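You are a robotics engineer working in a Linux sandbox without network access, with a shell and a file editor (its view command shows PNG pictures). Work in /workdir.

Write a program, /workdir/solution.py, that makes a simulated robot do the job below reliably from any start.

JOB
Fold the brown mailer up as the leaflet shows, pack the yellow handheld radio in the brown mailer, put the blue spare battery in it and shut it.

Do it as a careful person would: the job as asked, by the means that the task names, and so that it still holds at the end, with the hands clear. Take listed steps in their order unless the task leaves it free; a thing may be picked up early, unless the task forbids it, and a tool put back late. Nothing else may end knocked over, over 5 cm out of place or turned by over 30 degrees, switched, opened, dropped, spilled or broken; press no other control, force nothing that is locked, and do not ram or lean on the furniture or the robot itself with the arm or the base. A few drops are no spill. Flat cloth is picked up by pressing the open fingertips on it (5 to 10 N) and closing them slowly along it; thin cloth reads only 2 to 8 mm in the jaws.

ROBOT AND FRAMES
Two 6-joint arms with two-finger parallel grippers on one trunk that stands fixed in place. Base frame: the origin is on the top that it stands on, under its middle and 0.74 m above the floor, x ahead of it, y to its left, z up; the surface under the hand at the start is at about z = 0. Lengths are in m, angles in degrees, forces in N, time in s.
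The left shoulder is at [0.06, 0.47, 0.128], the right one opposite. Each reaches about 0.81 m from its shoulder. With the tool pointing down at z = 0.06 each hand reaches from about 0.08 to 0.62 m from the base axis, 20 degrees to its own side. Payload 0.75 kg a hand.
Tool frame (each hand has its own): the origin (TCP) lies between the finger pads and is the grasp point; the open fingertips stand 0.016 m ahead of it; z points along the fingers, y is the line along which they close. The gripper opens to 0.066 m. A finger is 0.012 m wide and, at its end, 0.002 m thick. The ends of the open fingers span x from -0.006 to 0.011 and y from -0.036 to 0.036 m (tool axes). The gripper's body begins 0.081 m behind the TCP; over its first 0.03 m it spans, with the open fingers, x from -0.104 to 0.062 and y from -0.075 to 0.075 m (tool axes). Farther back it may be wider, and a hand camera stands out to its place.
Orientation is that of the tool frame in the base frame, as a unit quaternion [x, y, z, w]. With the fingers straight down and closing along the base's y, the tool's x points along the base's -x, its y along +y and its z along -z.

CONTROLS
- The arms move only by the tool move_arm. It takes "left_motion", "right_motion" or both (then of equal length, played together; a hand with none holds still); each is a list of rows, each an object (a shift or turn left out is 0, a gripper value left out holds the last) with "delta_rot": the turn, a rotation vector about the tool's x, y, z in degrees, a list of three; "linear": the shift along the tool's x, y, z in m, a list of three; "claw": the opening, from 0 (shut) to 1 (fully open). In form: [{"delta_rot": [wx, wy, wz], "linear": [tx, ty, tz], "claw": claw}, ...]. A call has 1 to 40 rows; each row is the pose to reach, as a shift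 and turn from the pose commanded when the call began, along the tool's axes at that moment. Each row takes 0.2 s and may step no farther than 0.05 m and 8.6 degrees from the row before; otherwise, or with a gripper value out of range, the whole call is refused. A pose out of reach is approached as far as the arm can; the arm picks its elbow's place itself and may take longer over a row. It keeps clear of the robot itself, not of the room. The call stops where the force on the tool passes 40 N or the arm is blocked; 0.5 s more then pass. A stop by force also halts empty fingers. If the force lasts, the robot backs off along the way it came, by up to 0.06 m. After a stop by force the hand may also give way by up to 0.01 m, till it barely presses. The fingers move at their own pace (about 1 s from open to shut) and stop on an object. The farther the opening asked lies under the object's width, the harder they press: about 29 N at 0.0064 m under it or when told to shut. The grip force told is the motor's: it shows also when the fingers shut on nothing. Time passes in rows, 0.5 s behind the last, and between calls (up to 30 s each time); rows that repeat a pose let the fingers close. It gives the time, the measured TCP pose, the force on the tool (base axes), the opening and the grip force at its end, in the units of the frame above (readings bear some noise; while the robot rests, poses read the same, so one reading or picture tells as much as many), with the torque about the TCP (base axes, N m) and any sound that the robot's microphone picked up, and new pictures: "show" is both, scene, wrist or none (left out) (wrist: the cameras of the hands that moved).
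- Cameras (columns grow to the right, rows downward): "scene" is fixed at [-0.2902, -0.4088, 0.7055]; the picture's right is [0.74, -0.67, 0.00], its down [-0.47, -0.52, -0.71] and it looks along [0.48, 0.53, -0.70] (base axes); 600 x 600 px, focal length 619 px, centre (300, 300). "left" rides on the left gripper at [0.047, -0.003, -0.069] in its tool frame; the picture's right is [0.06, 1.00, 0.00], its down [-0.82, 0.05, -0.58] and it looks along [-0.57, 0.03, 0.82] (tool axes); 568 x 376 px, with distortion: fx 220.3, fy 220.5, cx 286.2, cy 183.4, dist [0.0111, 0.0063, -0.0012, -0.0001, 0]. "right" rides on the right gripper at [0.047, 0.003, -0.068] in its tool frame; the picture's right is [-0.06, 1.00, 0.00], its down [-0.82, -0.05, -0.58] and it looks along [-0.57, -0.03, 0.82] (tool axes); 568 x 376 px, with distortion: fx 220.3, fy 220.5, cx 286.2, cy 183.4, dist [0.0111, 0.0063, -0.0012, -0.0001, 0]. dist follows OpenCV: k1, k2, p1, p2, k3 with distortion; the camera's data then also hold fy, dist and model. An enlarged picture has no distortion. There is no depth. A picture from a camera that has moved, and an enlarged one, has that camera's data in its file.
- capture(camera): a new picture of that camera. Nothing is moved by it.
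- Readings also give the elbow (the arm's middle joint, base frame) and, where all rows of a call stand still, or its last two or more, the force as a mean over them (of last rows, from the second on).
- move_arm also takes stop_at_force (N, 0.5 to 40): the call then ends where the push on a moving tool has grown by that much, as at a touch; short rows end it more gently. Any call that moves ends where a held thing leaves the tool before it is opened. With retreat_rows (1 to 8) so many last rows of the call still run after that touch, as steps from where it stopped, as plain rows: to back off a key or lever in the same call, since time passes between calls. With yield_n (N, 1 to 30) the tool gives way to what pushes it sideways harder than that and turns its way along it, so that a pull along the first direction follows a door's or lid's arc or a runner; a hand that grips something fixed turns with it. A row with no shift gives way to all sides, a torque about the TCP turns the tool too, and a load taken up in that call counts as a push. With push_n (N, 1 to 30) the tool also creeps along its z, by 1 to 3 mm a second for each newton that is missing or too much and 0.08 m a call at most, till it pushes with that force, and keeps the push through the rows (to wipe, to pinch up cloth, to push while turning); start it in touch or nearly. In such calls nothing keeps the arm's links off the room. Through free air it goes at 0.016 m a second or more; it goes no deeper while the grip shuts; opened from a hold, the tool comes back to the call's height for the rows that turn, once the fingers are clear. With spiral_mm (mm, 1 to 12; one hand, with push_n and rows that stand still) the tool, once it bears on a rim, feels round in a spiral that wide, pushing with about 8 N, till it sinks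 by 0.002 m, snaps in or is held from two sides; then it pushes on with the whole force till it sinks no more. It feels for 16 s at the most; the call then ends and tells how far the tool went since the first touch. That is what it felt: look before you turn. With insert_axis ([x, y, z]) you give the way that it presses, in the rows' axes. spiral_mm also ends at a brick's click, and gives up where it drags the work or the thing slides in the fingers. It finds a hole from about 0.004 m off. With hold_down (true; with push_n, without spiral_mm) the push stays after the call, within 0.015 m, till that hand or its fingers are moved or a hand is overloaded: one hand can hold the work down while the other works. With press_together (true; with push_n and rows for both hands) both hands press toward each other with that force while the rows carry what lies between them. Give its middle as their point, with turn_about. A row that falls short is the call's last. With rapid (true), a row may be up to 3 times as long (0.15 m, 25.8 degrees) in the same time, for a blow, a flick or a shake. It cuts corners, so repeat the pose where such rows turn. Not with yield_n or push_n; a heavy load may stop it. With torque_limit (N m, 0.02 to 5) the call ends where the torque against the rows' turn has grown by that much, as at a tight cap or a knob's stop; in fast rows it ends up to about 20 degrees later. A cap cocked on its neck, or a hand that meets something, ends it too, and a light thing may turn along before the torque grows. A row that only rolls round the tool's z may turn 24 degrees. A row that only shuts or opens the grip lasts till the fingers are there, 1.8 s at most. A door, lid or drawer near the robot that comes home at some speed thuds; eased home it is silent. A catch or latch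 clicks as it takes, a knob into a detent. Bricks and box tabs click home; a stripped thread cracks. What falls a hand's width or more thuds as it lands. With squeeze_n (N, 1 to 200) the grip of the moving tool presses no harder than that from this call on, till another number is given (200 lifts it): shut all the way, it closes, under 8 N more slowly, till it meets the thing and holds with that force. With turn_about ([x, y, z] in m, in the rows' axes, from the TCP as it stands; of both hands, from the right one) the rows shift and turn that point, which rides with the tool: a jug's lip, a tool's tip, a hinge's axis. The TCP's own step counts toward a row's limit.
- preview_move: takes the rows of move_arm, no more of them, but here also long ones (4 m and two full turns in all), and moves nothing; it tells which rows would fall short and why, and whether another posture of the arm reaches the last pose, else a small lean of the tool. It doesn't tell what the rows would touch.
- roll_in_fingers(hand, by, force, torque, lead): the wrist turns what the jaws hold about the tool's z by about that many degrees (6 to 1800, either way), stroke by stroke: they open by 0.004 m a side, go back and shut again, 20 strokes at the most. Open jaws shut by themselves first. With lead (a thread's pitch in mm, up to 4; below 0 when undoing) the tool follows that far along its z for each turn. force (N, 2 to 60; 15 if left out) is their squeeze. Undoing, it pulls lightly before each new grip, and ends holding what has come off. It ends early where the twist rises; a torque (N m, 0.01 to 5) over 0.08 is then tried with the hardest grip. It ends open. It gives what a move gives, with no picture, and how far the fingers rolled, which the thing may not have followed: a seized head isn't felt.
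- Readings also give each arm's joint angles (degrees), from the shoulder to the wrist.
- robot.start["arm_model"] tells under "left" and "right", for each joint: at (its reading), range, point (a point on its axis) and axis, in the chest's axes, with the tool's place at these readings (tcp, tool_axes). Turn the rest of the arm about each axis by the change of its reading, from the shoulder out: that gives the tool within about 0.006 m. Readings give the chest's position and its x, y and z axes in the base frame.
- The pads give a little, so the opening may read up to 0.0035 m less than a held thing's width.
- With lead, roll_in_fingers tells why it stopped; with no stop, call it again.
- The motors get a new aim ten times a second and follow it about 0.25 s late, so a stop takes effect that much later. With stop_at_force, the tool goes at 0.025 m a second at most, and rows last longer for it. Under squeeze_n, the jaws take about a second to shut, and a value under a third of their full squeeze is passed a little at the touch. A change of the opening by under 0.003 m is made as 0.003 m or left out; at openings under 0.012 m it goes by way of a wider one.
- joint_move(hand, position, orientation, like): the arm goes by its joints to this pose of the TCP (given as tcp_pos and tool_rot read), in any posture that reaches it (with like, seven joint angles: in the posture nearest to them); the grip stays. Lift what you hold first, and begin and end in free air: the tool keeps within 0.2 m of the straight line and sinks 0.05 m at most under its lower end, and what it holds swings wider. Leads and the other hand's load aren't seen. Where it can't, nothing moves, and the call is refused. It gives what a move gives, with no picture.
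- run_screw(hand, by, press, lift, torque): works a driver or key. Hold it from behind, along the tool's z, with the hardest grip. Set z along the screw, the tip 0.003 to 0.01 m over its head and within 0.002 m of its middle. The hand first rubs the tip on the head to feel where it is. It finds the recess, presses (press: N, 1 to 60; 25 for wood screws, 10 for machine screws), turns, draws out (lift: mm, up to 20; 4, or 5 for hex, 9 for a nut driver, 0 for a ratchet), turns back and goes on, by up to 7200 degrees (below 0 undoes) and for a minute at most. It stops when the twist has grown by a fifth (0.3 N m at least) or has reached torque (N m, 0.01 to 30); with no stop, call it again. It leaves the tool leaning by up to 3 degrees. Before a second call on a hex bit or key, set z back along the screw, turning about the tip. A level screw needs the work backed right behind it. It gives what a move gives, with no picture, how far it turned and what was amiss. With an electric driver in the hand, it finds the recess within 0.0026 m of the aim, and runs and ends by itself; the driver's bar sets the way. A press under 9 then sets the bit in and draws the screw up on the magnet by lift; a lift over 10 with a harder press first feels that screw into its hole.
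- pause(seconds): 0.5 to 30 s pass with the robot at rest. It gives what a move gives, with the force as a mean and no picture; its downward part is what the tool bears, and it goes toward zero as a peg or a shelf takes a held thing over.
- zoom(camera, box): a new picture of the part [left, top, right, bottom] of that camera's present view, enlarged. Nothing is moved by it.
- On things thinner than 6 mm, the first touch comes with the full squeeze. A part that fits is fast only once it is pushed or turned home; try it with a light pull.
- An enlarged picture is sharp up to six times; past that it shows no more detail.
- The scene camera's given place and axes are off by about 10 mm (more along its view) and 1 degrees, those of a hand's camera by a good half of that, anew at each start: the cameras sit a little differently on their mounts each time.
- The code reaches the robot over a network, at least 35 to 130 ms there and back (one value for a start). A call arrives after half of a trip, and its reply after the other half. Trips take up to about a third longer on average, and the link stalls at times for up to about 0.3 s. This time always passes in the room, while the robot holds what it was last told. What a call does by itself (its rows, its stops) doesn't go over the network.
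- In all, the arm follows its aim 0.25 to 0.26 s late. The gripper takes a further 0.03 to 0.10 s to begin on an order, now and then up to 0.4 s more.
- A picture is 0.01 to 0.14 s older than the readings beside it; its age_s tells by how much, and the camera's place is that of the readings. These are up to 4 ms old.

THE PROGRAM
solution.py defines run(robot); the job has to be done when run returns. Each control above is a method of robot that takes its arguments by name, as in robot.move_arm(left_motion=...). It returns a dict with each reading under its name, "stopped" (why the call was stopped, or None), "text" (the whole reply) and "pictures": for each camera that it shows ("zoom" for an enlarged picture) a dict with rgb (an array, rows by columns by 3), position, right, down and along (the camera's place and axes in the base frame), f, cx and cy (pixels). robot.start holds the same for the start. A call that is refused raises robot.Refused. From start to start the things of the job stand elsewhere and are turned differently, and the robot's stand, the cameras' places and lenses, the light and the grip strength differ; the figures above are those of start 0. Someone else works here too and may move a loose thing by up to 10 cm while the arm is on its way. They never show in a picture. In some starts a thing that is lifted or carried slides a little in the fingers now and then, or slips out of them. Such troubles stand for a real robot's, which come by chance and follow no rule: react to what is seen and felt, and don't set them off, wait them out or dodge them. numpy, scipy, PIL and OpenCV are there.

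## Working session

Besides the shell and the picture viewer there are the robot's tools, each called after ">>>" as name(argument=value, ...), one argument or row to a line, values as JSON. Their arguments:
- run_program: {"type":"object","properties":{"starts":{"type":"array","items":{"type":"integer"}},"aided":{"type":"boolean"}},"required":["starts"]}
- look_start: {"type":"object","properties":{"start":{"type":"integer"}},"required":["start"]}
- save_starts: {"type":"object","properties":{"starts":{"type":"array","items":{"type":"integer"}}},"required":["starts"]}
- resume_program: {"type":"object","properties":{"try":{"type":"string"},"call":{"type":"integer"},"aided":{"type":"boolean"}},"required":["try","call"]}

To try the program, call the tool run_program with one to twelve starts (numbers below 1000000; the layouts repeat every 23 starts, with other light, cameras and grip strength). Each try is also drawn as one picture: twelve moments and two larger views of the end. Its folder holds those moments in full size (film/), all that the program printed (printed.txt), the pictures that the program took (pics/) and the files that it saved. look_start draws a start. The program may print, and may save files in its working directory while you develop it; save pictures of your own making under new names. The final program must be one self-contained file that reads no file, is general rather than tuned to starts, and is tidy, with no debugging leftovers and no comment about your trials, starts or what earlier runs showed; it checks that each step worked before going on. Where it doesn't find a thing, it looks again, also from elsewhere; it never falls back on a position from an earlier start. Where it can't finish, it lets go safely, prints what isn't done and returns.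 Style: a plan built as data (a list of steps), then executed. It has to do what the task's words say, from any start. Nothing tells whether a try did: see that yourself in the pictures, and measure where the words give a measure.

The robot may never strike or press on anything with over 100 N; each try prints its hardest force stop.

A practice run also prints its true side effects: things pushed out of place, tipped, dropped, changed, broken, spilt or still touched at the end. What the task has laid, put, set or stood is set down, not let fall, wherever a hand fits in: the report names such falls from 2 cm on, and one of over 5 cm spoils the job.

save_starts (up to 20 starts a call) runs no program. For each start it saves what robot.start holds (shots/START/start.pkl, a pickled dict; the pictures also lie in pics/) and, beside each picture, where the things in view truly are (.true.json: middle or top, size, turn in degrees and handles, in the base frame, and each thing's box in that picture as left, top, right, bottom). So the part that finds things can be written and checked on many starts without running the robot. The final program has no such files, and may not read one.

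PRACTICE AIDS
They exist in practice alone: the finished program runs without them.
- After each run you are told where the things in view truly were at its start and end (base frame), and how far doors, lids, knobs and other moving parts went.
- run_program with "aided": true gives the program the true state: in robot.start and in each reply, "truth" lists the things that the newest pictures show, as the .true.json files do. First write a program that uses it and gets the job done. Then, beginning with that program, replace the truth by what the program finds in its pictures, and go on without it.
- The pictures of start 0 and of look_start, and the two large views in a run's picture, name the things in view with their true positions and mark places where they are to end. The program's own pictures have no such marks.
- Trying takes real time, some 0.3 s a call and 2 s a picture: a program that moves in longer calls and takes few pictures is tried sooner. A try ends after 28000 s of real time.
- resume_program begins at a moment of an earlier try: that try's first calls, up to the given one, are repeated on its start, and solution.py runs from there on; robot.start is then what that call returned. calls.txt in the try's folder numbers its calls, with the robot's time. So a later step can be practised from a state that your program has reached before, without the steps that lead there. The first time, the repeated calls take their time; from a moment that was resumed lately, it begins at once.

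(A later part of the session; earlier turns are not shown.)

>>> run_program(
  starts=[4,5,6,12,13,15,16,17,19,20,22,23],
  aided=true,
)

```text
start 4: the program ran to its end; ended at 730 s after 450 calls; force stops 0; side effects: none; picture: runs/060_start4/film.png
truly, at the start (base frame, m): brown mailer middle [0.111, 0.15, 0.002], turned -95.0 degrees; yellow handheld radio middle [0.191, -0.265, 0.021], turned -79.0 degrees; brown mailer inside top [0.115, 0.15, 0.003], turned -95.0 degrees; blue spare battery middle [0.091, -0.275, 0.019], turned -86.0 degrees; brown mailer tuck flap middle [0.363, 0.13, 0.002], turned to -0.0 degrees (shut 90.0, open 0.0); brown mailer lid middle [0.282, 0.136, 0.002], turned to -0.0 degrees (shut 90.0, open 0.0); brown mailer right lid wing middle [0.274, 0.033, 0.002], turned to 0.0 degrees (shut 90.0, open 0.0); mailer leaflet middle [0.527, 0.134, 0.133], turned -82.0 degrees; brown mailer left lid wing middle [0.29, 0.239, 0.002], turned to 0.0 degrees (shut 90.0, open 0.0); brown mailer back wall middle [0.197, 0.143, 0.002], turned to -0.0 degrees (shut 90.0, open 0.0); brown mailer right back ear middle [0.187, 0.032, 0.002], turned to 0.0 degrees (shut 90.0, open 0.0); brown mailer left back ear middle [0.205, 0.254, 0.002], turned to 0.0 degrees (shut 90.0, open 0.0); brown mailer right outer wall middle [0.101, 0.027, 0.002], turned to -0.0 degrees (shut 90.0, open 0.0); brown mailer right wall top middle [0.098, -0.009, 0.002], turned to 0.0 degrees (shut 90.0, open 0.0); brown mailer left outer wall middle [0.121, 0.273, 0.002], turned to -0.0 degrees (shut 90.0, open 0.0); black job board middle [0.136, -0.269, 0.012], turned -82.0 degrees
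truly, at the end (base frame, m): brown mailer middle [0.191, 0.003, 0.002], turned -21.0 degrees; duster middle [0.302, 0.551, 0.018], its own corners [[0.232, 0.526, 0.001], [0.18, 0.578, 0.007], [0.45, 0.557, 0.001], [0.328, 0.436, 0.001]], 28% lying open; black job board middle [0.136, -0.269, 0.012], turned -82.0 degrees; brown mailer right wall top middle [0.273, -0.028, 0.067], turned to 83.8 degrees (shut 90.0, open 0.0); brown mailer back wall middle [0.21, 0.053, 0.034], turned to 91.0 degrees (shut 90.0, open 0.0); mailer leaflet middle [0.527, 0.134, 0.133], turned -82.0 degrees; brown mailer front wall middle [0.172, -0.048, 0.034], turned to 89.3 degrees (shut 90.0, open 0.0); brown mailer right outer wall middle [0.277, -0.03, 0.034], turned to 89.6 degrees (shut 90.0, open 0.0); brown mailer right inner wall middle [0.27, -0.027, 0.035], turned to 95.5 degrees (shut 90.0, open 0.0); brown mailer left wall top middle [0.109, 0.034, 0.067], turned to 90.8 degrees (shut 90.0, open 0.0); brown mailer lid middle [0.192, 0.003, 0.064], turned to 91.5 degrees (shut 90.0, open 0.0); brown mailer left lid wing middle [0.119, 0.032, 0.04], turned to 94.3 degrees (shut 90.0, open 0.0); brown mailer left outer wall middle [0.106, 0.035, 0.034], turned to 89.6 degrees (shut 90.0, open 0.0)
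truly, parts that move: brown mailer tuck flap turns from 90 (shut) to 0 (open) degrees: -0 at the start, -0.2 to 111.3 on the way, 88.1 at the end; brown mailer lid turns from 90 (shut) to 0 (open) degrees: -0 at the start, -97.3 to 91.5 on the way, 91.5 at the end; brown mailer right lid wing turns from 90 (shut) to 0 (open) degrees: 0 at the start, 0 to 159.7 on the way, 91 at the end; brown mailer left lid wing turns from 90 (shut) to 0 (open) degrees: 0 at the start, 0 to 164.9 on the way, 94.3 at the end; brown mailer back wall turns from 90 (shut) to 0 (open) degrees: -0 at the start, -0.2 to 140.1 on the way, 91 at the end; brown mailer right back ear turns from 90 (shut) to 0 (open) degrees: 0 at the start, -8 to 147.9 on the way, 89.5 at the end; brown mailer left back ear turns from 90 (shut) to 0 (open) degrees: 0 at the start, -8 to 147.4 on the way, 89.5 at the end; brown mailer right outer wall turns from 90 (shut) to 0 (open) degrees: -0 at the start, -0 to 91.2 on the way, 89.6 at the end
Trouble with the step 'raise the front wall': the left hand did not get the front; its fingers stand 18 mm apart.
Trouble with the step 'roll the right side over': it is not seen to have worked.
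LEFT 0

start 5: the program ran to its end; ended at 192 s after 124 calls; force stops 0; side effects: none; picture: runs/060_start5/film.png
truly, at the start (base frame, m): brown mailer middle [0.139, 0.123, 0.002], turned -98.0 degrees; yellow handheld radio middle [0.174, -0.246, 0.021], turned -89.0 degrees; brown mailer inside top [0.143, 0.122, 0.003], turned -98.0 degrees; blue spare battery middle [0.074, -0.238, 0.019], turned -96.0 degrees; brown mailer lid middle [0.309, 0.099, 0.002], turned to -0.0 degrees (shut 90.0, open 0.0); brown mailer tuck flap middle [0.389, 0.088, 0.002], turned to -0.0 degrees (shut 90.0, open 0.0); brown mailer right lid wing middle [0.294, -0.004, 0.002], turned to 0.0 degrees (shut 90.0, open 0.0); brown mailer left lid wing middle [0.323, 0.201, 0.002], turned to 0.0 degrees (shut 90.0, open 0.0); brown mailer back wall middle [0.225, 0.111, 0.002], turned to -0.0 degrees (shut 90.0, open 0.0); brown mailer right back ear middle [0.208, 0.001, 0.002], turned to 0.0 degrees (shut 90.0, open 0.0); brown mailer left back ear middle [0.238, 0.221, 0.002], turned to 0.0 degrees (shut 90.0, open 0.0); mailer leaflet middle [0.581, 0.078, 0.133], turned -95.0 degrees; brown mailer right outer wall middle [0.122, 0.0, 0.002], turned to -0.0 degrees (shut 90.0, open 0.0); brown mailer left outer wall middle [0.156, 0.245, 0.002], turned to -0.0 degrees (shut 90.0, open 0.0); black job board middle [0.119, -0.24, 0.012], turned -92.0 degrees; brown mailer right wall top middle [0.117, -0.035, 0.002], turned to 0.0 degrees (shut 90.0, open 0.0)
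truly, at the end (base frame, m): brown mailer middle [0.21, 0.127, 0.002], turned -112.0 degrees; yellow handheld radio middle [0.174, -0.246, 0.021], turned -89.0 degrees; brown mailer inside top [0.213, 0.125, 0.003], turned -112.0 degrees; blue spare battery middle [0.074, -0.238, 0.019], turned -96.0 degrees; brown mailer left inner wall middle [0.281, 0.308, 0.002], turned to -0.1 degrees (shut 90.0, open 0.0); brown mailer left wall top middle [0.268, 0.275, 0.002], turned to -0.1 degrees (shut 90.0, open 0.0); brown mailer left front ear middle [0.18, 0.259, 0.023], turned to 0.0 degrees (shut 90.0, open 0.0); brown mailer left outer wall middle [0.255, 0.242, 0.002], turned to 0.1 degrees (shut 90.0, open 0.0); duster middle [0.352, 0.551, 0.018], its own corners [[0.282, 0.526, 0.001], [0.23, 0.578, 0.007], [0.5, 0.556, 0.001], [0.378, 0.436, 0.001]], 28% lying open; brown mailer left back ear middle [0.33, 0.199, 0.002], turned to 0.5 degrees (shut 90.0, open 0.0); black job board middle [0.119, -0.24, 0.012], turned -92.0 degrees; brown mailer front wall middle [0.138, 0.155, 0.024], turned to 44.0 degrees (shut 90.0, open 0.0); brown mailer left lid wing middle [0.407, 0.16, 0.002], turned to 0.2 degrees (shut 90.0, open 0.0); brown mailer back wall middle [0.29, 0.095, 0.002], turned to 0.1 degrees (shut 90.0, open 0.0); brown mailer lid middle [0.369, 0.064, 0.002], turned to -0.1 degrees (shut 90.0, open 0.0); brown mailer right inner wall middle [0.138, -0.054, 0.002], turned to -0.0 degrees (shut 90.0, open 0.0)
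truly, parts that move: brown mailer lid turns from 90 (shut) to 0 (open) degrees: -0 at the start, -0.1 to 2 on the way, -0.1 at the end; brown mailer tuck flap turns from 90 (shut) to 0 (open) degrees: -0 at the start, -0 to -0 on the way, -0 at the end; brown mailer right lid wing turns from 90 (shut) to 0 (open) degrees: 0 at the start, 0 to 0.1 on the way, 0.1 at the end; brown mailer left lid wing turns from 90 (shut) to 0 (open) degrees: 0 at the start, 0 to 0.2 on the way, 0.2 at the end; brown mailer back wall turns from 90 (shut) to 0 (open) degrees: -0 at the start, -0 to 1.8 on the way, 0.1 at the end; brown mailer right back ear turns from 90 (shut) to 0 (open) degrees: 0 at the start, 0 to 0.4 on the way, 0.4 at the end; brown mailer left back ear turns from 90 (shut) to 0 (open) degrees: 0 at the start, 0 to 0.6 on the way, 0.5 at the end; brown mailer right outer wall turns from 90 (shut) to 0 (open) degrees: -0 at the start, -0.1 to 0.6 on the way, 0 at the end
Trouble with the step 'raise the front wall': the right hand cannot reach [342.  36. 102.].
Trouble with the step 'raise the front wall': the right hand cannot reach [368.  26. 102.].
Trouble with the step 'raise the front wall': the right hand cannot reach [388.  18. 102.].
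Trouble with the step 'raise the front wall': the right hand cannot reach [406.  10. 102.].
LEFT 21

start 6: the program ran to its end; ended at 200 s after 122 calls; force stops 0; side effects: none; picture: runs/060_start6/film.png
truly, at the start (base frame, m): brown mailer middle [0.15, 0.155, 0.002], turned -85.0 degrees; yellow handheld radio middle [0.178, -0.256, 0.021], turned -85.0 degrees; brown mailer inside top [0.154, 0.156, 0.003], turned -85.0 degrees; blue spare battery middle [0.077, -0.257, 0.019], turned -92.0 degrees; brown mailer lid middle [0.321, 0.172, 0.002], turned to -0.0 degrees (shut 90.0, open 0.0); brown mailer right lid wing middle [0.331, 0.069, 0.002], turned to 0.0 degrees (shut 90.0, open 0.0); brown mailer tuck flap middle [0.402, 0.179, 0.002], turned to -0.0 degrees (shut 90.0, open 0.0); brown mailer back wall middle [0.237, 0.164, 0.002], turned to -0.0 degrees (shut 90.0, open 0.0); brown mailer right back ear middle [0.246, 0.053, 0.002], turned to 0.0 degrees (shut 90.0, open 0.0); brown mailer left lid wing middle [0.311, 0.275, 0.002], turned to 0.0 degrees (shut 90.0, open 0.0); mailer leaflet middle [0.564, 0.064, 0.133], turned -88.0 degrees; brown mailer left back ear middle [0.224, 0.274, 0.002], turned to 0.0 degrees (shut 90.0, open 0.0); brown mailer right outer wall middle [0.162, 0.032, 0.002], turned to -0.0 degrees (shut 90.0, open 0.0); brown mailer right wall top middle [0.165, -0.003, 0.002], turned to 0.0 degrees (shut 90.0, open 0.0); brown mailer right inner wall middle [0.169, -0.038, 0.002], turned to 0.0 degrees (shut 90.0, open 0.0); brown mailer left outer wall middle [0.139, 0.278, 0.002], turned to -0.0 degrees (shut 90.0, open 0.0)
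truly, at the end (base frame, m): brown mailer middle [0.19, 0.139, 0.002], turned -109.0 degrees; yellow handheld radio middle [0.178, -0.256, 0.021], turned -85.0 degrees; brown mailer inside top [0.194, 0.138, 0.003], turned -109.0 degrees; blue spare battery middle [0.077, -0.257, 0.019], turned -92.0 degrees; brown mailer left inner wall middle [0.253, 0.323, 0.002], turned to -0.0 degrees (shut 90.0, open 0.0); brown mailer left wall top middle [0.242, 0.29, 0.002], turned to -0.1 degrees (shut 90.0, open 0.0); brown mailer left outer wall middle [0.23, 0.256, 0.002], turned to 0.3 degrees (shut 90.0, open 0.0); brown mailer left front ear middle [0.154, 0.269, 0.023], turned to 0.1 degrees (shut 90.0, open 0.0); duster middle [0.352, 0.551, 0.018], its own corners [[0.282, 0.526, 0.001], [0.23, 0.578, 0.007], [0.5, 0.556, 0.001], [0.378, 0.436, 0.001]], 28% lying open; brown mailer left back ear middle [0.306, 0.217, 0.002], turned to 0.3 degrees (shut 90.0, open 0.0); black job board middle [0.122, -0.255, 0.012], turned -88.0 degrees; brown mailer left lid wing middle [0.386, 0.181, 0.002], turned to 0.1 degrees (shut 90.0, open 0.0); brown mailer front wall middle [0.117, 0.164, 0.024], turned to 44.5 degrees (shut 90.0, open 0.0); brown mailer back wall middle [0.272, 0.111, 0.002], turned to -0.3 degrees (shut 90.0, open 0.0); brown mailer lid middle [0.352, 0.084, 0.002], turned to 0.1 degrees (shut 90.0, open 0.0); brown mailer tuck flap middle [0.429, 0.057, 0.002], turned to 0.1 degrees (shut 90.0, open 0.0)
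truly, parts that move: brown mailer lid turns from 90 (shut) to 0 (open) degrees: -0 at the start, -0.2 to 1.9 on the way, 0.1 at the end; brown mailer right lid wing turns from 90 (shut) to 0 (open) degrees: 0 at the start, 0 to 0.1 on the way, 0 at the end; brown mailer tuck flap turns from 90 (shut) to 0 (open) degrees: -0 at the start, -0 to 0.1 on the way, 0.1 at the end; brown mailer back wall turns from 90 (shut) to 0 (open) degrees: -0 at the start, -0.3 to 1.7 on the way, -0.3 at the end; brown mailer right back ear turns from 90 (shut) to 0 (open) degrees: 0 at the start, -0.1 to 0.4 on the way, 0.3 at the end; brown mailer left lid wing turns from 90 (shut) to 0 (open) degrees: 0 at the start, 0 to 0.1 on the way, 0.1 at the end; brown mailer left back ear turns from 90 (shut) to 0 (open) degrees: 0 at the start, 0 to 0.3 on the way, 0.3 at the end; brown mailer right outer wall turns from 90 (shut) to 0 (open) degrees: -0 at the start, -0.1 to 0.4 on the way, 0.4 at the end
Trouble with the step 'raise the front wall': the front wall still lies flat.
Trouble with the step 'raise the front wall': the right hand cannot reach [344.  45. 102.].
Trouble with the step 'raise the front wall': the right hand cannot reach [365.  35. 102.].
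Trouble with the step 'raise the front wall': the right hand cannot reach [382.  27. 102.].
LEFT 21

start 12: the program ran to its end; ended at 721 s after 436 calls; force stops 0; side effects: none; picture: runs/060_start12/film.png
truly, at the start (base frame, m): brown mailer middle [0.141, 0.109, 0.002], turned -93.0 degrees; yellow handheld radio middle [0.17, -0.261, 0.021], turned -79.0 degrees; brown mailer inside top [0.145, 0.109, 0.003], turned -93.0 degrees; blue spare battery middle [0.07, -0.271, 0.019], turned -86.0 degrees; brown mailer lid middle [0.313, 0.1, 0.002], turned to -0.0 degrees (shut 90.0, open 0.0); brown mailer tuck flap middle [0.394, 0.096, 0.002], turned to -0.0 degrees (shut 90.0, open 0.0); brown mailer right lid wing middle [0.307, -0.003, 0.002], turned to 0.0 degrees (shut 90.0, open 0.0); brown mailer back wall middle [0.228, 0.105, 0.002], turned to -0.0 degrees (shut 90.0, open 0.0); brown mailer right back ear middle [0.221, -0.007, 0.002], turned to 0.0 degrees (shut 90.0, open 0.0); brown mailer left lid wing middle [0.318, 0.204, 0.002], turned to 0.0 degrees (shut 90.0, open 0.0); mailer leaflet middle [0.545, 0.18, 0.133], turned -89.0 degrees; brown mailer left back ear middle [0.232, 0.216, 0.002], turned to 0.0 degrees (shut 90.0, open 0.0); brown mailer right outer wall middle [0.135, -0.014, 0.002], turned to -0.0 degrees (shut 90.0, open 0.0); brown mailer right wall top middle [0.133, -0.05, 0.002], turned to 0.0 degrees (shut 90.0, open 0.0); brown mailer right inner wall middle [0.132, -0.086, 0.002], turned to 0.0 degrees (shut 90.0, open 0.0); brown mailer left outer wall middle [0.147, 0.232, 0.002], turned to -0.0 degrees (shut 90.0, open 0.0)
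truly, at the end (base frame, m): brown mailer middle [0.193, -0.005, 0.002], turned -20.0 degrees; duster middle [0.352, 0.551, 0.018], its own corners [[0.282, 0.526, 0.001], [0.23, 0.578, 0.007], [0.5, 0.557, 0.001], [0.378, 0.436, 0.001]], 28% lying open; black job board middle [0.114, -0.265, 0.012], turned -82.0 degrees; mailer leaflet middle [0.545, 0.18, 0.133], turned -89.0 degrees; brown mailer right front ear middle [0.266, -0.063, 0.033], turned to 89.5 degrees (shut 90.0, open 0.0); brown mailer right wall top middle [0.276, -0.034, 0.067], turned to 84.9 degrees (shut 90.0, open 0.0); brown mailer back wall middle [0.211, 0.046, 0.034], turned to 91.0 degrees (shut 90.0, open 0.0); brown mailer front wall middle [0.175, -0.056, 0.034], turned to 89.3 degrees (shut 90.0, open 0.0); brown mailer tuck flap middle [0.176, -0.053, 0.033], turned to 88.1 degrees (shut 90.0, open 0.0); brown mailer right outer wall middle [0.279, -0.035, 0.034], turned to 89.6 degrees (shut 90.0, open 0.0); brown mailer right inner wall middle [0.272, -0.033, 0.035], turned to 94.5 degrees (shut 90.0, open 0.0); brown mailer left wall top middle [0.111, 0.025, 0.067], turned to 88.9 degrees (shut 90.0, open 0.0); brown mailer lid middle [0.194, -0.004, 0.064], turned to 91.5 degrees (shut 90.0, open 0.0); brown mailer left lid wing middle [0.119, 0.023, 0.04], turned to 90.6 degrees (shut 90.0, open 0.0); brown mailer left outer wall middle [0.108, 0.026, 0.034], turned to 89.6 degrees (shut 90.0, open 0.0)
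truly, parts that move: brown mailer lid turns from 90 (shut) to 0 (open) degrees: -0 at the start, -95.8 to 91.5 on the way, 91.5 at the end; brown mailer tuck flap turns from 90 (shut) to 0 (open) degrees: -0 at the start, -0 to 112.1 on the way, 88.1 at the end; brown mailer right lid wing turns from 90 (shut) to 0 (open) degrees: 0 at the start, 0 to 164 on the way, 93.9 at the end; brown mailer back wall turns from 90 (shut) to 0 (open) degrees: -0 at the start, -0.1 to 138.6 on the way, 91 at the end; brown mailer right back ear turns from 90 (shut) to 0 (open) degrees: 0 at the start, -5.6 to 146.8 on the way, 89.5 at the end; brown mailer left lid wing turns from 90 (shut) to 0 (open) degrees: 0 at the start, -0.1 to 158.4 on the way, 90.6 at the end; brown mailer left back ear turns from 90 (shut) to 0 (open) degrees: 0 at the start, -5.6 to 148.2 on the way, 89.5 at the end; brown mailer right outer wall turns from 90 (shut) to 0 (open) degrees: -0 at the start, -0 to 90.4 on the way, 89.6 at the end
Trouble with the step 'raise the front wall': the front wall still lies flat.
Trouble with the step 'raise the front wall': the left hand did not get the front; its fingers stand 20 mm apart.
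LEFT 0

start 13: the program ran to its end; ended at 233 s after 151 calls; force stops 0; side effects: none; picture: runs/060_start13/film.png
truly, at the start (base frame, m): brown mailer middle [0.084, 0.152, 0.002], turned -89.0 degrees; yellow handheld radio middle [0.137, -0.25, 0.021], turned -84.0 degrees; brown mailer inside top [0.088, 0.152, 0.003], turned -89.0 degrees; blue spare battery middle [0.037, -0.251, 0.019], turned -91.0 degrees; brown mailer tuck flap middle [0.337, 0.155, 0.002], turned to -0.0 degrees (shut 90.0, open 0.0); mailer leaflet middle [0.567, 0.15, 0.133], turned -96.0 degrees; brown mailer lid middle [0.255, 0.154, 0.002], turned to -0.0 degrees (shut 90.0, open 0.0); brown mailer left lid wing middle [0.254, 0.258, 0.002], turned to 0.0 degrees (shut 90.0, open 0.0); brown mailer right lid wing middle [0.257, 0.051, 0.002], turned to 0.0 degrees (shut 90.0, open 0.0); brown mailer back wall middle [0.171, 0.153, 0.002], turned to -0.0 degrees (shut 90.0, open 0.0); brown mailer left back ear middle [0.168, 0.264, 0.002], turned to 0.0 degrees (shut 90.0, open 0.0); brown mailer right back ear middle [0.17, 0.042, 0.002], turned to 0.0 degrees (shut 90.0, open 0.0); brown mailer right inner wall middle [0.086, -0.042, 0.002], turned to 0.0 degrees (shut 90.0, open 0.0); black job board middle [0.082, -0.249, 0.012], turned -87.0 degrees; brown mailer left outer wall middle [0.083, 0.276, 0.002], turned to -0.0 degrees (shut 90.0, open 0.0); brown mailer right wall top middle [0.086, -0.007, 0.002], turned to 0.0 degrees (shut 90.0, open 0.0)
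truly, at the end (base frame, m): brown mailer middle [0.198, 0.137, 0.002], turned -108.0 degrees; yellow handheld radio middle [0.137, -0.25, 0.021], turned -84.0 degrees; brown mailer inside top [0.202, 0.136, 0.003], turned -108.0 degrees; blue spare battery middle [0.037, -0.251, 0.019], turned -91.0 degrees; brown mailer left inner wall middle [0.259, 0.322, 0.002], turned to 0.1 degrees (shut 90.0, open 0.0); brown mailer left wall top middle [0.248, 0.289, 0.002], turned to 0.1 degrees (shut 90.0, open 0.0); brown mailer left front ear middle [0.16, 0.267, 0.023], turned to 0.0 degrees (shut 90.0, open 0.0); brown mailer left outer wall middle [0.237, 0.255, 0.002], turned to 0.0 degrees (shut 90.0, open 0.0); brown mailer left back ear middle [0.314, 0.217, 0.002], turned to 0.4 degrees (shut 90.0, open 0.0); duster middle [0.352, 0.551, 0.018], its own corners [[0.282, 0.526, 0.001], [0.23, 0.578, 0.007], [0.5, 0.556, 0.001], [0.378, 0.436, 0.001]], 28% lying open; brown mailer left lid wing middle [0.394, 0.182, 0.002], turned to 0.1 degrees (shut 90.0, open 0.0); black job board middle [0.082, -0.249, 0.012], turned -87.0 degrees; brown mailer front wall middle [0.125, 0.161, 0.024], turned to 43.8 degrees (shut 90.0, open 0.0); brown mailer back wall middle [0.281, 0.11, 0.002], turned to -0.3 degrees (shut 90.0, open 0.0); brown mailer lid middle [0.362, 0.084, 0.002], turned to 0.0 degrees (shut 90.0, open 0.0); mailer leaflet middle [0.581, 0.148, 0.133], turned -93.0 degrees
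truly, parts that move: brown mailer tuck flap turns from 90 (shut) to 0 (open) degrees: -0 at the start, -0 to 0.1 on the way, 0.1 at the end; brown mailer lid turns from 90 (shut) to 0 (open) degrees: -0 at the start, -0.2 to 0.4 on the way, 0 at the end; brown mailer left lid wing turns from 90 (shut) to 0 (open) degrees: 0 at the start, 0 to 0.2 on the way, 0.1 at the end; brown mailer right lid wing turns from 90 (shut) to 0 (open) degrees: 0 at the start, 0 to 0.1 on the way, 0.1 at the end; brown mailer back wall turns from 90 (shut) to 0 (open) degrees: -0 at the start, -0.3 to 0.4 on the way, -0.3 at the end; brown mailer left back ear turns from 90 (shut) to 0 (open) degrees: 0 at the start, 0 to 0.4 on the way, 0.4 at the end; brown mailer right back ear turns from 90 (shut) to 0 (open) degrees: 0 at the start, -0.1 to 0.4 on the way, 0.3 at the end; brown mailer right inner wall turns from 90 (shut) to 0 (open) degrees: 0 at the start, -0.1 to 0.1 on the way, 0.1 at the end
Trouble with the step 'lay the blank ready': it is not seen to have worked.
Trouble with the step 'raise the front wall': the right hand cannot reach [336.  47. 102.].
Trouble with the step 'raise the front wall': the right hand cannot reach [364.  37. 102.].
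Trouble with the step 'raise the front wall': the right hand cannot reach [382.  29. 102.].
Trouble with the step 'raise the front wall': the right hand cannot reach [391.  28. 102.].
LEFT 21

start 15: the program ran to its end; ended at 219 s after 149 calls; force stops 0; side effects: none; picture: runs/060_start15/film.png
truly, at the start (base frame, m): brown mailer middle [0.162, 0.095, 0.002], turned -56.0 degrees; yellow handheld radio middle [0.173, -0.256, 0.021], turned -78.0 degrees; brown mailer inside top [0.165, 0.097, 0.003], turned -56.0 degrees; blue spare battery middle [0.073, -0.27, 0.019], turned -85.0 degrees; brown mailer right lid wing middle [0.362, 0.105, 0.002], turned to 0.0 degrees (shut 90.0, open 0.0); brown mailer right back ear middle [0.295, 0.05, 0.002], turned to 0.0 degrees (shut 90.0, open 0.0); brown mailer right outer wall middle [0.231, -0.008, 0.002], turned to -0.0 degrees (shut 90.0, open 0.0); brown mailer right wall top middle [0.251, -0.037, 0.002], turned to 0.0 degrees (shut 90.0, open 0.0); mailer leaflet middle [0.549, 0.144, 0.133], turned -73.0 degrees; brown mailer lid middle [0.304, 0.191, 0.002], turned to -0.0 degrees (shut 90.0, open 0.0); brown mailer right inner wall middle [0.271, -0.067, 0.002], turned to 0.0 degrees (shut 90.0, open 0.0); brown mailer back wall middle [0.234, 0.143, 0.002], turned to -0.0 degrees (shut 90.0, open 0.0); brown mailer tuck flap middle [0.371, 0.236, 0.002], turned to -0.0 degrees (shut 90.0, open 0.0); brown mailer right front ear middle [0.153, -0.045, 0.002], turned to -0.0 degrees (shut 90.0, open 0.0); brown mailer left lid wing middle [0.246, 0.276, 0.002], turned to 0.0 degrees (shut 90.0, open 0.0); brown mailer left back ear middle [0.17, 0.235, 0.002], turned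 to 0.0 degrees (shut 90.0, open 0.0)
truly, at the end (base frame, m): brown mailer middle [0.205, 0.118, 0.002], turned -118.0 degrees; yellow handheld radio middle [0.173, -0.256, 0.021], turned -78.0 degrees; brown mailer inside top [0.209, 0.116, 0.003], turned -118.0 degrees; blue spare battery middle [0.073, -0.27, 0.019], turned -85.0 degrees; brown mailer left inner wall middle [0.297, 0.29, 0.002], turned to 0.4 degrees (shut 90.0, open 0.0); brown mailer left front ear middle [0.191, 0.252, 0.023], turned to 0.1 degrees (shut 90.0, open 0.0); brown mailer left wall top middle [0.281, 0.259, 0.002], turned to 0.3 degrees (shut 90.0, open 0.0); brown mailer left outer wall middle [0.264, 0.227, 0.002], turned to -0.0 degrees (shut 90.0, open 0.0); black job board middle [0.118, -0.262, 0.012], turned -81.0 degrees; brown mailer left back ear middle [0.333, 0.176, 0.002], turned to 0.3 degrees (shut 90.0, open 0.0); brown mailer front wall middle [0.137, 0.155, 0.024], turned to 44.1 degrees (shut 90.0, open 0.0); brown mailer left lid wing middle [0.405, 0.129, 0.002], turned to 0.2 degrees (shut 90.0, open 0.0); brown mailer back wall middle [0.282, 0.077, 0.002], turned to -0.0 degrees (shut 90.0, open 0.0); mailer leaflet middle [0.549, 0.144, 0.133], turned -72.0 degrees; brown mailer right lid wing middle [0.308, -0.054, 0.002], turned to 0.1 degrees (shut 90.0, open 0.0); brown mailer lid middle [0.357, 0.037, 0.002], turned to 0.0 degrees (shut 90.0, open 0.0)
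truly, parts that move: brown mailer right lid wing turns from 90 (shut) to 0 (open) degrees: 0 at the start, 0 to 0.1 on the way, 0.1 at the end; brown mailer right back ear turns from 90 (shut) to 0 (open) degrees: 0 at the start, 0 to 0.3 on the way, 0.2 at the end; brown mailer right outer wall turns from 90 (shut) to 0 (open) degrees: -0 at the start, -0 to 0.6 on the way, -0 at the end; brown mailer right wall top turns from 90 (shut) to 0 (open) degrees: 0 at the start, 0 to 0 on the way, 0 at the end; brown mailer lid turns from 90 (shut) to 0 (open) degrees: -0 at the start, -0 to 0.4 on the way, 0 at the end; brown mailer right inner wall turns from 90 (shut) to 0 (open) degrees: 0 at the start, 0 to 0 on the way, 0 at the end; brown mailer back wall turns from 90 (shut) to 0 (open) degrees: -0 at the start, -0 to 0.3 on the way, -0 at the end; brown mailer tuck flap turns from 90 (shut) to 0 (open) degrees: -0 at the start, -0.3 to 0.1 on the way, 0.1 at the end
Trouble with the step 'lay the blank ready': it is not seen to have worked.
Trouble with the step 'raise the front wall': the right hand cannot reach [338.  47. 102.].
Trouble with the step 'raise the front wall': the right hand cannot reach [362.  35. 102.].
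Trouble with the step 'raise the front wall': the right hand cannot reach [381.  23. 102.].
Trouble with the step 'raise the front wall': the right hand cannot reach [389.   2. 102.].
LEFT 21

start 16: the program ran to its end; ended at 685 s after 431 calls; force stops 0; side effects: none; picture: runs/060_start16/film.png
truly, at the start (base frame, m): brown mailer middle [0.077, 0.167, 0.002], turned -85.0 degrees; yellow handheld radio middle [0.15, -0.239, 0.021], turned -92.0 degrees; brown mailer inside top [0.081, 0.167, 0.003], turned -85.0 degrees; blue spare battery middle [0.05, -0.227, 0.019], turned -99.0 degrees; brown mailer tuck flap middle [0.329, 0.188, 0.002], turned to -0.0 degrees (shut 90.0, open 0.0); brown mailer lid middle [0.248, 0.181, 0.002], turned to -0.0 degrees (shut 90.0, open 0.0); brown mailer right lid wing middle [0.257, 0.078, 0.002], turned to 0.0 degrees (shut 90.0, open 0.0); mailer leaflet middle [0.575, 0.028, 0.133], turned -77.0 degrees; brown mailer left lid wing middle [0.239, 0.284, 0.002], turned to 0.0 degrees (shut 90.0, open 0.0); brown mailer back wall middle [0.163, 0.174, 0.002], turned to -0.0 degrees (shut 90.0, open 0.0); brown mailer right back ear middle [0.171, 0.063, 0.002], turned to 0.0 degrees (shut 90.0, open 0.0); brown mailer left back ear middle [0.152, 0.285, 0.002], turned to 0.0 degrees (shut 90.0, open 0.0); brown mailer right inner wall middle [0.094, -0.027, 0.002], turned to 0.0 degrees (shut 90.0, open 0.0); brown mailer right wall top middle [0.091, 0.008, 0.002], turned to 0.0 degrees (shut 90.0, open 0.0); black job board middle [0.095, -0.231, 0.012], turned -95.0 degrees; brown mailer right outer wall middle [0.087, 0.044, 0.002], turned to -0.0 degrees (shut 90.0, open 0.0)
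truly, at the end (base frame, m): brown mailer middle [0.188, -0.002, 0.002], turned -20.0 degrees; duster middle [0.352, 0.551, 0.018], its own corners [[0.282, 0.526, 0.001], [0.23, 0.578, 0.007], [0.5, 0.557, 0.001], [0.378, 0.436, 0.001]], 28% lying open; black job board middle [0.095, -0.231, 0.012], turned -95.0 degrees; brown mailer right wall top middle [0.271, -0.032, 0.067], turned to 85.0 degrees (shut 90.0, open 0.0); brown mailer back wall middle [0.207, 0.048, 0.034], turned to 91.0 degrees (shut 90.0, open 0.0); brown mailer front wall middle [0.17, -0.053, 0.034], turned to 89.3 degrees (shut 90.0, open 0.0); brown mailer right outer wall middle [0.274, -0.033, 0.034], turned to 89.6 degrees (shut 90.0, open 0.0); brown mailer right inner wall middle [0.267, -0.031, 0.035], turned to 94.3 degrees (shut 90.0, open 0.0); brown mailer left wall top middle [0.106, 0.028, 0.067], turned to 88.2 degrees (shut 90.0, open 0.0); brown mailer lid middle [0.188, -0.002, 0.064], turned to 91.5 degrees (shut 90.0, open 0.0); brown mailer left lid wing middle [0.115, 0.027, 0.04], turned to 92.3 degrees (shut 90.0, open 0.0); brown mailer left inner wall middle [0.11, 0.027, 0.035], turned to 91.1 degrees (shut 90.0, open 0.0); brown mailer left outer wall middle [0.103, 0.029, 0.034], turned to 89.6 degrees (shut 90.0, open 0.0)
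truly, parts that move: brown mailer tuck flap turns from 90 (shut) to 0 (open) degrees: -0 at the start, -0 to 121.7 on the way, 88.1 at the end; brown mailer lid turns from 90 (shut) to 0 (open) degrees: -0 at the start, -97.8 to 91.5 on the way, 91.5 at the end; brown mailer right lid wing turns from 90 (shut) to 0 (open) degrees: 0 at the start, -0.8 to 162.5 on the way, 92.9 at the end; brown mailer left lid wing turns from 90 (shut) to 0 (open) degrees: 0 at the start, 0 to 162.1 on the way, 92.3 at the end; brown mailer back wall turns from 90 (shut) to 0 (open) degrees: -0 at the start, -0.1 to 140.4 on the way, 91 at the end; brown mailer right back ear turns from 90 (shut) to 0 (open) degrees: 0 at the start, -8.6 to 147.6 on the way, 89.5 at the end; brown mailer left back ear turns from 90 (shut) to 0 (open) degrees: 0 at the start, -8.6 to 146.1 on the way, 89.5 at the end; brown mailer right inner wall turns from 90 (shut) to 0 (open) degrees: 0 at the start, -0.5 to 110.1 on the way, 94.3 at the end
Trouble with the step 'raise the front wall': the front wall still lies flat.
Trouble with the step 'raise the front wall': the left hand did not get the front; its fingers stand 19 mm apart.
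LEFT 0

start 17: the program ran to its end; ended at 664 s after 398 calls; force stops 0; side effects: none; picture: runs/060_start17/film.png
truly, at the start (base frame, m): brown mailer middle [0.144, 0.151, 0.002], turned -109.0 degrees; yellow handheld radio middle [0.133, -0.252, 0.021], turned -88.0 degrees; blue spare battery middle [0.032, -0.247, 0.019], turned -95.0 degrees; brown mailer lid middle [0.305, 0.094, 0.002], turned to -0.0 degrees (shut 90.0, open 0.0); brown mailer tuck flap middle [0.382, 0.067, 0.002], turned to -0.0 degrees (shut 90.0, open 0.0); brown mailer left lid wing middle [0.34, 0.192, 0.002], turned to 0.0 degrees (shut 90.0, open 0.0); brown mailer back wall middle [0.225, 0.122, 0.002], turned to -0.0 degrees (shut 90.0, open 0.0); brown mailer right lid wing middle [0.271, -0.004, 0.002], turned to 0.0 degrees (shut 90.0, open 0.0); brown mailer left back ear middle [0.261, 0.228, 0.002], turned to 0.0 degrees (shut 90.0, open 0.0); brown mailer right back ear middle [0.187, 0.018, 0.002], turned to 0.0 degrees (shut 90.0, open 0.0); mailer leaflet middle [0.576, 0.048, 0.133], turned -100.0 degrees; brown mailer left outer wall middle [0.185, 0.268, 0.002], turned to -0.0 degrees (shut 90.0, open 0.0); brown mailer left wall top middle [0.197, 0.301, 0.002], turned to 0.0 degrees (shut 90.0, open 0.0); brown mailer left inner wall middle [0.208, 0.335, 0.002], turned to 0.0 degrees (shut 90.0, open 0.0); brown mailer front wall middle [0.062, 0.18, 0.002], turned to 0.0 degrees (shut 90.0, open 0.0); black job board middle [0.077, -0.248, 0.012], turned -91.0 degrees
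truly, at the end (base frame, m): brown mailer middle [0.193, 0.0, 0.002], turned -20.0 degrees; duster middle [0.352, 0.551, 0.018], its own corners [[0.282, 0.526, 0.001], [0.23, 0.578, 0.007], [0.5, 0.556, 0.001], [0.378, 0.436, 0.001]], 28% lying open; black job board middle [0.077, -0.248, 0.012], turned -91.0 degrees; brown mailer right wall top middle [0.276, -0.029, 0.067], turned to 85.0 degrees (shut 90.0, open 0.0); brown mailer back wall middle [0.211, 0.05, 0.034], turned to 91.0 degrees (shut 90.0, open 0.0); brown mailer front wall middle [0.175, -0.051, 0.034], turned to 89.3 degrees (shut 90.0, open 0.0); brown mailer right outer wall middle [0.279, -0.031, 0.034], turned to 89.6 degrees (shut 90.0, open 0.0); brown mailer right inner wall middle [0.273, -0.028, 0.035], turned to 94.3 degrees (shut 90.0, open 0.0); brown mailer left wall top middle [0.111, 0.029, 0.067], turned to 89.0 degrees (shut 90.0, open 0.0); brown mailer lid middle [0.194, 0.0, 0.064], turned to 91.5 degrees (shut 90.0, open 0.0); brown mailer left lid wing middle [0.121, 0.027, 0.04], turned to 93.8 degrees (shut 90.0, open 0.0); brown mailer left inner wall middle [0.114, 0.028, 0.035], turned to 90.3 degrees (shut 90.0, open 0.0); brown mailer left outer wall middle [0.108, 0.03, 0.034], turned to 89.6 degrees (shut 90.0, open 0.0)
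truly, parts that move: brown mailer lid turns from 90 (shut) to 0 (open) degrees: -0 at the start, -97.3 to 91.5 on the way, 91.5 at the end; brown mailer tuck flap turns from 90 (shut) to 0 (open) degrees: -0 at the start, -0 to 116.3 on the way, 88.1 at the end; brown mailer left lid wing turns from 90 (shut) to 0 (open) degrees: 0 at the start, 0 to 164.3 on the way, 93.8 at the end; brown mailer back wall turns from 90 (shut) to 0 (open) degrees: -0 at the start, -0 to 139.4 on the way, 91 at the end; brown mailer right lid wing turns from 90 (shut) to 0 (open) degrees: 0 at the start, 0 to 161.8 on the way, 92.3 at the end; brown mailer left back ear turns from 90 (shut) to 0 (open) degrees: 0 at the start, -6.7 to 147.8 on the way, 89.5 at the end; brown mailer right back ear turns from 90 (shut) to 0 (open) degrees: 0 at the start, -6.7 to 146.6 on the way, 89.5 at the end; brown mailer left outer wall turns from 90 (shut) to 0 (open) degrees: -0 at the start, -0 to 90.4 on the way, 89.6 at the end
Trouble with the step 'raise the front wall': the front wall still lies flat.
LEFT 0

start 19: the program ran to its end; ended at 637 s after 383 calls; force stops 0; side effects: none; picture: runs/060_start19/film.png
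truly, at the start (base frame, m): brown mailer middle [0.095, 0.177, 0.002], turned -119.0 degrees; yellow handheld radio middle [0.171, -0.234, 0.021], turned -79.0 degrees; brown mailer inside top [0.098, 0.175, 0.003], turned -119.0 degrees; blue spare battery middle [0.07, -0.245, 0.019], turned -86.0 degrees; brown mailer tuck flap middle [0.315, 0.054, 0.002], turned to -0.0 degrees (shut 90.0, open 0.0); brown mailer right lid wing middle [0.194, 0.003, 0.002], turned to 0.0 degrees (shut 90.0, open 0.0); brown mailer left lid wing middle [0.295, 0.184, 0.002], turned to 0.0 degrees (shut 90.0, open 0.0); brown mailer left back ear middle [0.223, 0.233, 0.002], turned to 0.0 degrees (shut 90.0, open 0.0); brown mailer lid middle [0.244, 0.093, 0.002], turned to -0.0 degrees (shut 90.0, open 0.0); mailer leaflet middle [0.545, 0.195, 0.133], turned -85.0 degrees; brown mailer back wall middle [0.17, 0.135, 0.002], turned to -0.0 degrees (shut 90.0, open 0.0); black job board middle [0.115, -0.239, 0.012], turned -82.0 degrees; brown mailer left outer wall middle [0.155, 0.285, 0.002], turned to -0.0 degrees (shut 90.0, open 0.0); brown mailer left wall top middle [0.172, 0.316, 0.002], turned to 0.0 degrees (shut 90.0, open 0.0); brown mailer right back ear middle [0.115, 0.038, 0.002], turned to 0.0 degrees (shut 90.0, open 0.0); brown mailer left inner wall middle [0.19, 0.347, 0.002], turned to 0.0 degrees (shut 90.0, open 0.0)
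truly, at the end (base frame, m): brown mailer middle [0.194, -0.003, 0.002], turned -22.0 degrees; duster middle [0.352, 0.551, 0.018], its own corners [[0.282, 0.526, 0.001], [0.23, 0.578, 0.007], [0.5, 0.557, 0.001], [0.378, 0.436, 0.001]], 28% lying open; black job board middle [0.115, -0.239, 0.012], turned -82.0 degrees; mailer leaflet middle [0.545, 0.195, 0.133], turned -85.0 degrees; brown mailer right wall top middle [0.275, -0.036, 0.067], turned to 81.1 degrees (shut 90.0, open 0.0); brown mailer back wall middle [0.214, 0.046, 0.034], turned to 91.0 degrees (shut 90.0, open 0.0); brown mailer front wall middle [0.173, -0.054, 0.034], turned to 89.3 degrees (shut 90.0, open 0.0); brown mailer tuck flap middle [0.174, -0.051, 0.033], turned to 88.1 degrees (shut 90.0, open 0.0); brown mailer right outer wall middle [0.278, -0.037, 0.034], turned to 89.6 degrees (shut 90.0, open 0.0); brown mailer right inner wall middle [0.271, -0.035, 0.036], turned to 98.2 degrees (shut 90.0, open 0.0); brown mailer left wall top middle [0.112, 0.029, 0.067], turned to 88.9 degrees (shut 90.0, open 0.0); brown mailer lid middle [0.194, -0.003, 0.064], turned to 91.5 degrees (shut 90.0, open 0.0); brown mailer left lid wing middle [0.122, 0.027, 0.04], turned to 95.0 degrees (shut 90.0, open 0.0); brown mailer left inner wall middle [0.116, 0.028, 0.035], turned to 90.5 degrees (shut 90.0, open 0.0); brown mailer left outer wall middle [0.109, 0.031, 0.034], turned to 89.6 degrees (shut 90.0, open 0.0)
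truly, parts that move: brown mailer tuck flap turns from 90 (shut) to 0 (open) degrees: -0 at the start, -0 to 118 on the way, 88.1 at the end; brown mailer right lid wing turns from 90 (shut) to 0 (open) degrees: 0 at the start, 0 to 160.2 on the way, 91.4 at the end; brown mailer left lid wing turns from 90 (shut) to 0 (open) degrees: 0 at the start, 0 to 166.3 on the way, 95 at the end; brown mailer left back ear turns from 90 (shut) to 0 (open) degrees: 0 at the start, -7.1 to 148 on the way, 89.5 at the end; brown mailer lid turns from 90 (shut) to 0 (open) degrees: -0 at the start, -97 to 91.5 on the way, 91.5 at the end; brown mailer back wall turns from 90 (shut) to 0 (open) degrees: -0 at the start, -0 to 139.7 on the way, 91 at the end; brown mailer left outer wall turns from 90 (shut) to 0 (open) degrees: -0 at the start, -0 to 90.4 on the way, 89.6 at the end; brown mailer left wall top turns from 90 (shut) to 0 (open) degrees: 0 at the start, -0.1 to 98.3 on the way, 88.9 at the end
LEFT 0

start 20: the program ran to its end; ended at 195 s after 126 calls; force stops 0; side effects: none; picture: runs/060_start20/film.png
truly, at the start (base frame, m): brown mailer middle [0.131, 0.16, 0.002], turned -74.0 degrees; yellow handheld radio middle [0.17, -0.246, 0.021], turned -88.0 degrees; brown mailer inside top [0.135, 0.161, 0.003], turned -74.0 degrees; blue spare battery middle [0.07, -0.24, 0.019], turned -95.0 degrees; brown mailer lid middle [0.296, 0.207, 0.002], turned to -0.0 degrees (shut 90.0, open 0.0); brown mailer right lid wing middle [0.324, 0.107, 0.002], turned to 0.0 degrees (shut 90.0, open 0.0); brown mailer tuck flap middle [0.374, 0.229, 0.002], turned to -0.0 degrees (shut 90.0, open 0.0); brown mailer back wall middle [0.214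, 0.184, 0.002], turned to -0.0 degrees (shut 90.0, open 0.0); brown mailer right back ear middle [0.243, 0.076, 0.002], turned to 0.0 degrees (shut 90.0, open 0.0); brown mailer left lid wing middle [0.268, 0.306, 0.002], turned to 0.0 degrees (shut 90.0, open 0.0); brown mailer left back ear middle [0.183, 0.291, 0.002], turned to 0.0 degrees (shut 90.0, open 0.0); mailer leaflet middle [0.545, 0.058, 0.133], turned -103.0 degrees; brown mailer right outer wall middle [0.165, 0.041, 0.002], turned to -0.0 degrees (shut 90.0, open 0.0); brown mailer right wall top middle [0.174, 0.007, 0.002], turned to 0.0 degrees (shut 90.0, open 0.0); brown mailer right inner wall middle [0.184, -0.027, 0.002], turned to 0.0 degrees (shut 90.0, open 0.0); brown mailer left outer wall middle [0.097, 0.279, 0.002], turned to -0.0 degrees (shut 90.0, open 0.0)
truly, at the end (base frame, m): brown mailer middle [0.178, 0.147, 0.002], turned -107.0 degrees; yellow handheld radio middle [0.17, -0.246, 0.021], turned -88.0 degrees; brown mailer inside top [0.182, 0.146, 0.003], turned -107.0 degrees; blue spare battery middle [0.07, -0.24, 0.019], turned -95.0 degrees; brown mailer left inner wall middle [0.233, 0.333, 0.002], turned to 0.2 degrees (shut 90.0, open 0.0); brown mailer left wall top middle [0.223, 0.3, 0.002], turned to 0.2 degrees (shut 90.0, open 0.0); brown mailer left outer wall middle [0.213, 0.265, 0.002], turned to -0.0 degrees (shut 90.0, open 0.0); brown mailer left front ear middle [0.136, 0.275, 0.023], turned to 0.1 degrees (shut 90.0, open 0.0); brown mailer left back ear middle [0.291, 0.229, 0.002], turned to 0.5 degrees (shut 90.0, open 0.0); duster middle [0.352, 0.551, 0.018], its own corners [[0.282, 0.526, 0.001], [0.23, 0.578, 0.007], [0.5, 0.557, 0.001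], [0.378, 0.436, 0.001]], 28% lying open; black job board middle [0.115, -0.241, 0.012], turned -91.0 degrees; brown mailer left lid wing middle [0.371, 0.197, 0.002], turned to 0.1 degrees (shut 90.0, open 0.0); brown mailer front wall middle [0.103, 0.169, 0.024], turned to 43.3 degrees (shut 90.0, open 0.0); brown mailer back wall middle [0.261, 0.122, 0.002], turned to -0.1 degrees (shut 90.0, open 0.0); brown mailer lid middle [0.342, 0.098, 0.002], turned to -0.1 degrees (shut 90.0, open 0.0); brown mailer tuck flap middle [0.42, 0.075, 0.002], turned to 0.1 degrees (shut 90.0, open 0.0)
truly, parts that move: brown mailer lid turns from 90 (shut) to 0 (open) degrees: -0 at the start, -0.2 to 0.4 on the way, -0.1 at the end; brown mailer right lid wing turns from 90 (shut) to 0 (open) degrees: 0 at the start, 0 to 0.2 on the way, 0.1 at the end; brown mailer tuck flap turns from 90 (shut) to 0 (open) degrees: -0 at the start, -0 to 0.1 on the way, 0.1 at the end; brown mailer back wall turns from 90 (shut) to 0 (open) degrees: -0 at the start, -0.1 to 0.5 on the way, -0.1 at the end; brown mailer right back ear turns from 90 (shut) to 0 (open) degrees: 0 at the start, -0.1 to 0.4 on the way, 0.3 at the end; brown mailer left lid wing turns from 90 (shut) to 0 (open) degrees: 0 at the start, 0 to 0.1 on the way, 0.1 at the end; brown mailer left back ear turns from 90 (shut) to 0 (open) degrees: 0 at the start, 0 to 0.6 on the way, 0.5 at the end; brown mailer right outer wall turns from 90 (shut) to 0 (open) degrees: -0 at the start, -0 to 0.7 on the way, 0 at the end
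Trouble with the step 'raise the front wall': the front wall still lies flat.
Trouble with the step 'raise the front wall': the front wall still lies flat.
Trouble with the step 'raise the front wall': the right hand cannot reach [350.  56. 102.].
Trouble with the step 'raise the front wall': the right hand cannot reach [377.  47. 102.].
LEFT 21

start 22: the program ran to its end; ended at 196 s after 125 calls; force stops 0; side effects: none; picture: runs/060_start22/film.png
truly, at the start (base frame, m): brown mailer middle [0.157, 0.115, 0.002], turned -81.0 degrees; yellow handheld radio middle [0.265, -0.223, 0.021], turned -11.0 degrees; brown mailer inside top [0.161, 0.115, 0.003], turned -81.0 degrees; blue spare battery middle [0.238, -0.321, 0.019], turned -18.0 degrees; brown mailer right lid wing middle [0.342, 0.04, 0.002], turned to 0.0 degrees (shut 90.0, open 0.0); brown mailer lid middle [0.326, 0.142, 0.002], turned to -0.0 degrees (shut 90.0, open 0.0); brown mailer tuck flap middle [0.406, 0.155, 0.002], turned to -0.0 degrees (shut 90.0, open 0.0); brown mailer right back ear middle [0.258, 0.018, 0.002], turned to 0.0 degrees (shut 90.0, open 0.0); brown mailer back wall middle [0.242, 0.129, 0.002], turned to -0.0 degrees (shut 90.0, open 0.0); mailer leaflet middle [0.549, -0.005, 0.133], turned -108.0 degrees; black job board middle [0.248, -0.277, 0.012], turned -14.0 degrees; brown mailer left lid wing middle [0.309, 0.244, 0.002], turned to 0.0 degrees (shut 90.0, open 0.0); brown mailer right outer wall middle [0.176, -0.007, 0.002], turned to -0.0 degrees (shut 90.0, open 0.0); brown mailer right wall top middle [0.182, -0.043, 0.002], turned to 0.0 degrees (shut 90.0, open 0.0); brown mailer left back ear middle [0.223, 0.238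, 0.002], turned to 0.0 degrees (shut 90.0, open 0.0); brown mailer right inner wall middle [0.187, -0.077, 0.002], turned to 0.0 degrees (shut 90.0, open 0.0)
truly, at the end (base frame, m): brown mailer middle [0.207, 0.141, 0.002], turned -108.0 degrees; yellow handheld radio middle [0.265, -0.223, 0.021], turned -11.0 degrees; brown mailer inside top [0.211, 0.14, 0.003], turned -108.0 degrees; blue spare battery middle [0.238, -0.321, 0.019], turned -18.0 degrees; brown mailer left inner wall middle [0.267, 0.327, 0.002], turned to 0.2 degrees (shut 90.0, open 0.0); brown mailer left wall top middle [0.256, 0.293, 0.002], turned to 0.1 degrees (shut 90.0, open 0.0); black job board middle [0.248, -0.277, 0.012], turned -14.0 degrees; brown mailer left front ear middle [0.169, 0.271, 0.023], turned to 0.1 degrees (shut 90.0, open 0.0); brown mailer left outer wall middle [0.245, 0.259, 0.002], turned to 0.0 degrees (shut 90.0, open 0.0); brown mailer left back ear middle [0.323, 0.221, 0.002], turned to 0.3 degrees (shut 90.0, open 0.0); duster middle [0.352, 0.551, 0.018], its own corners [[0.282, 0.526, 0.001], [0.23, 0.578, 0.007], [0.5, 0.557, 0.001], [0.378, 0.436, 0.001]], 28% lying open; brown mailer left lid wing middle [0.402, 0.187, 0.002], turned to 0.1 degrees (shut 90.0, open 0.0); brown mailer front wall middle [0.134, 0.165, 0.024], turned to 44.5 degrees (shut 90.0, open 0.0); brown mailer back wall middle [0.29, 0.115, 0.002], turned to -0.1 degrees (shut 90.0, open 0.0); brown mailer lid middle [0.371, 0.089, 0.002], turned to -0.1 degrees (shut 90.0, open 0.0); brown mailer right front ear middle [0.101, 0.059, 0.023], turned to -1.2 degrees (shut 90.0, open 0.0)
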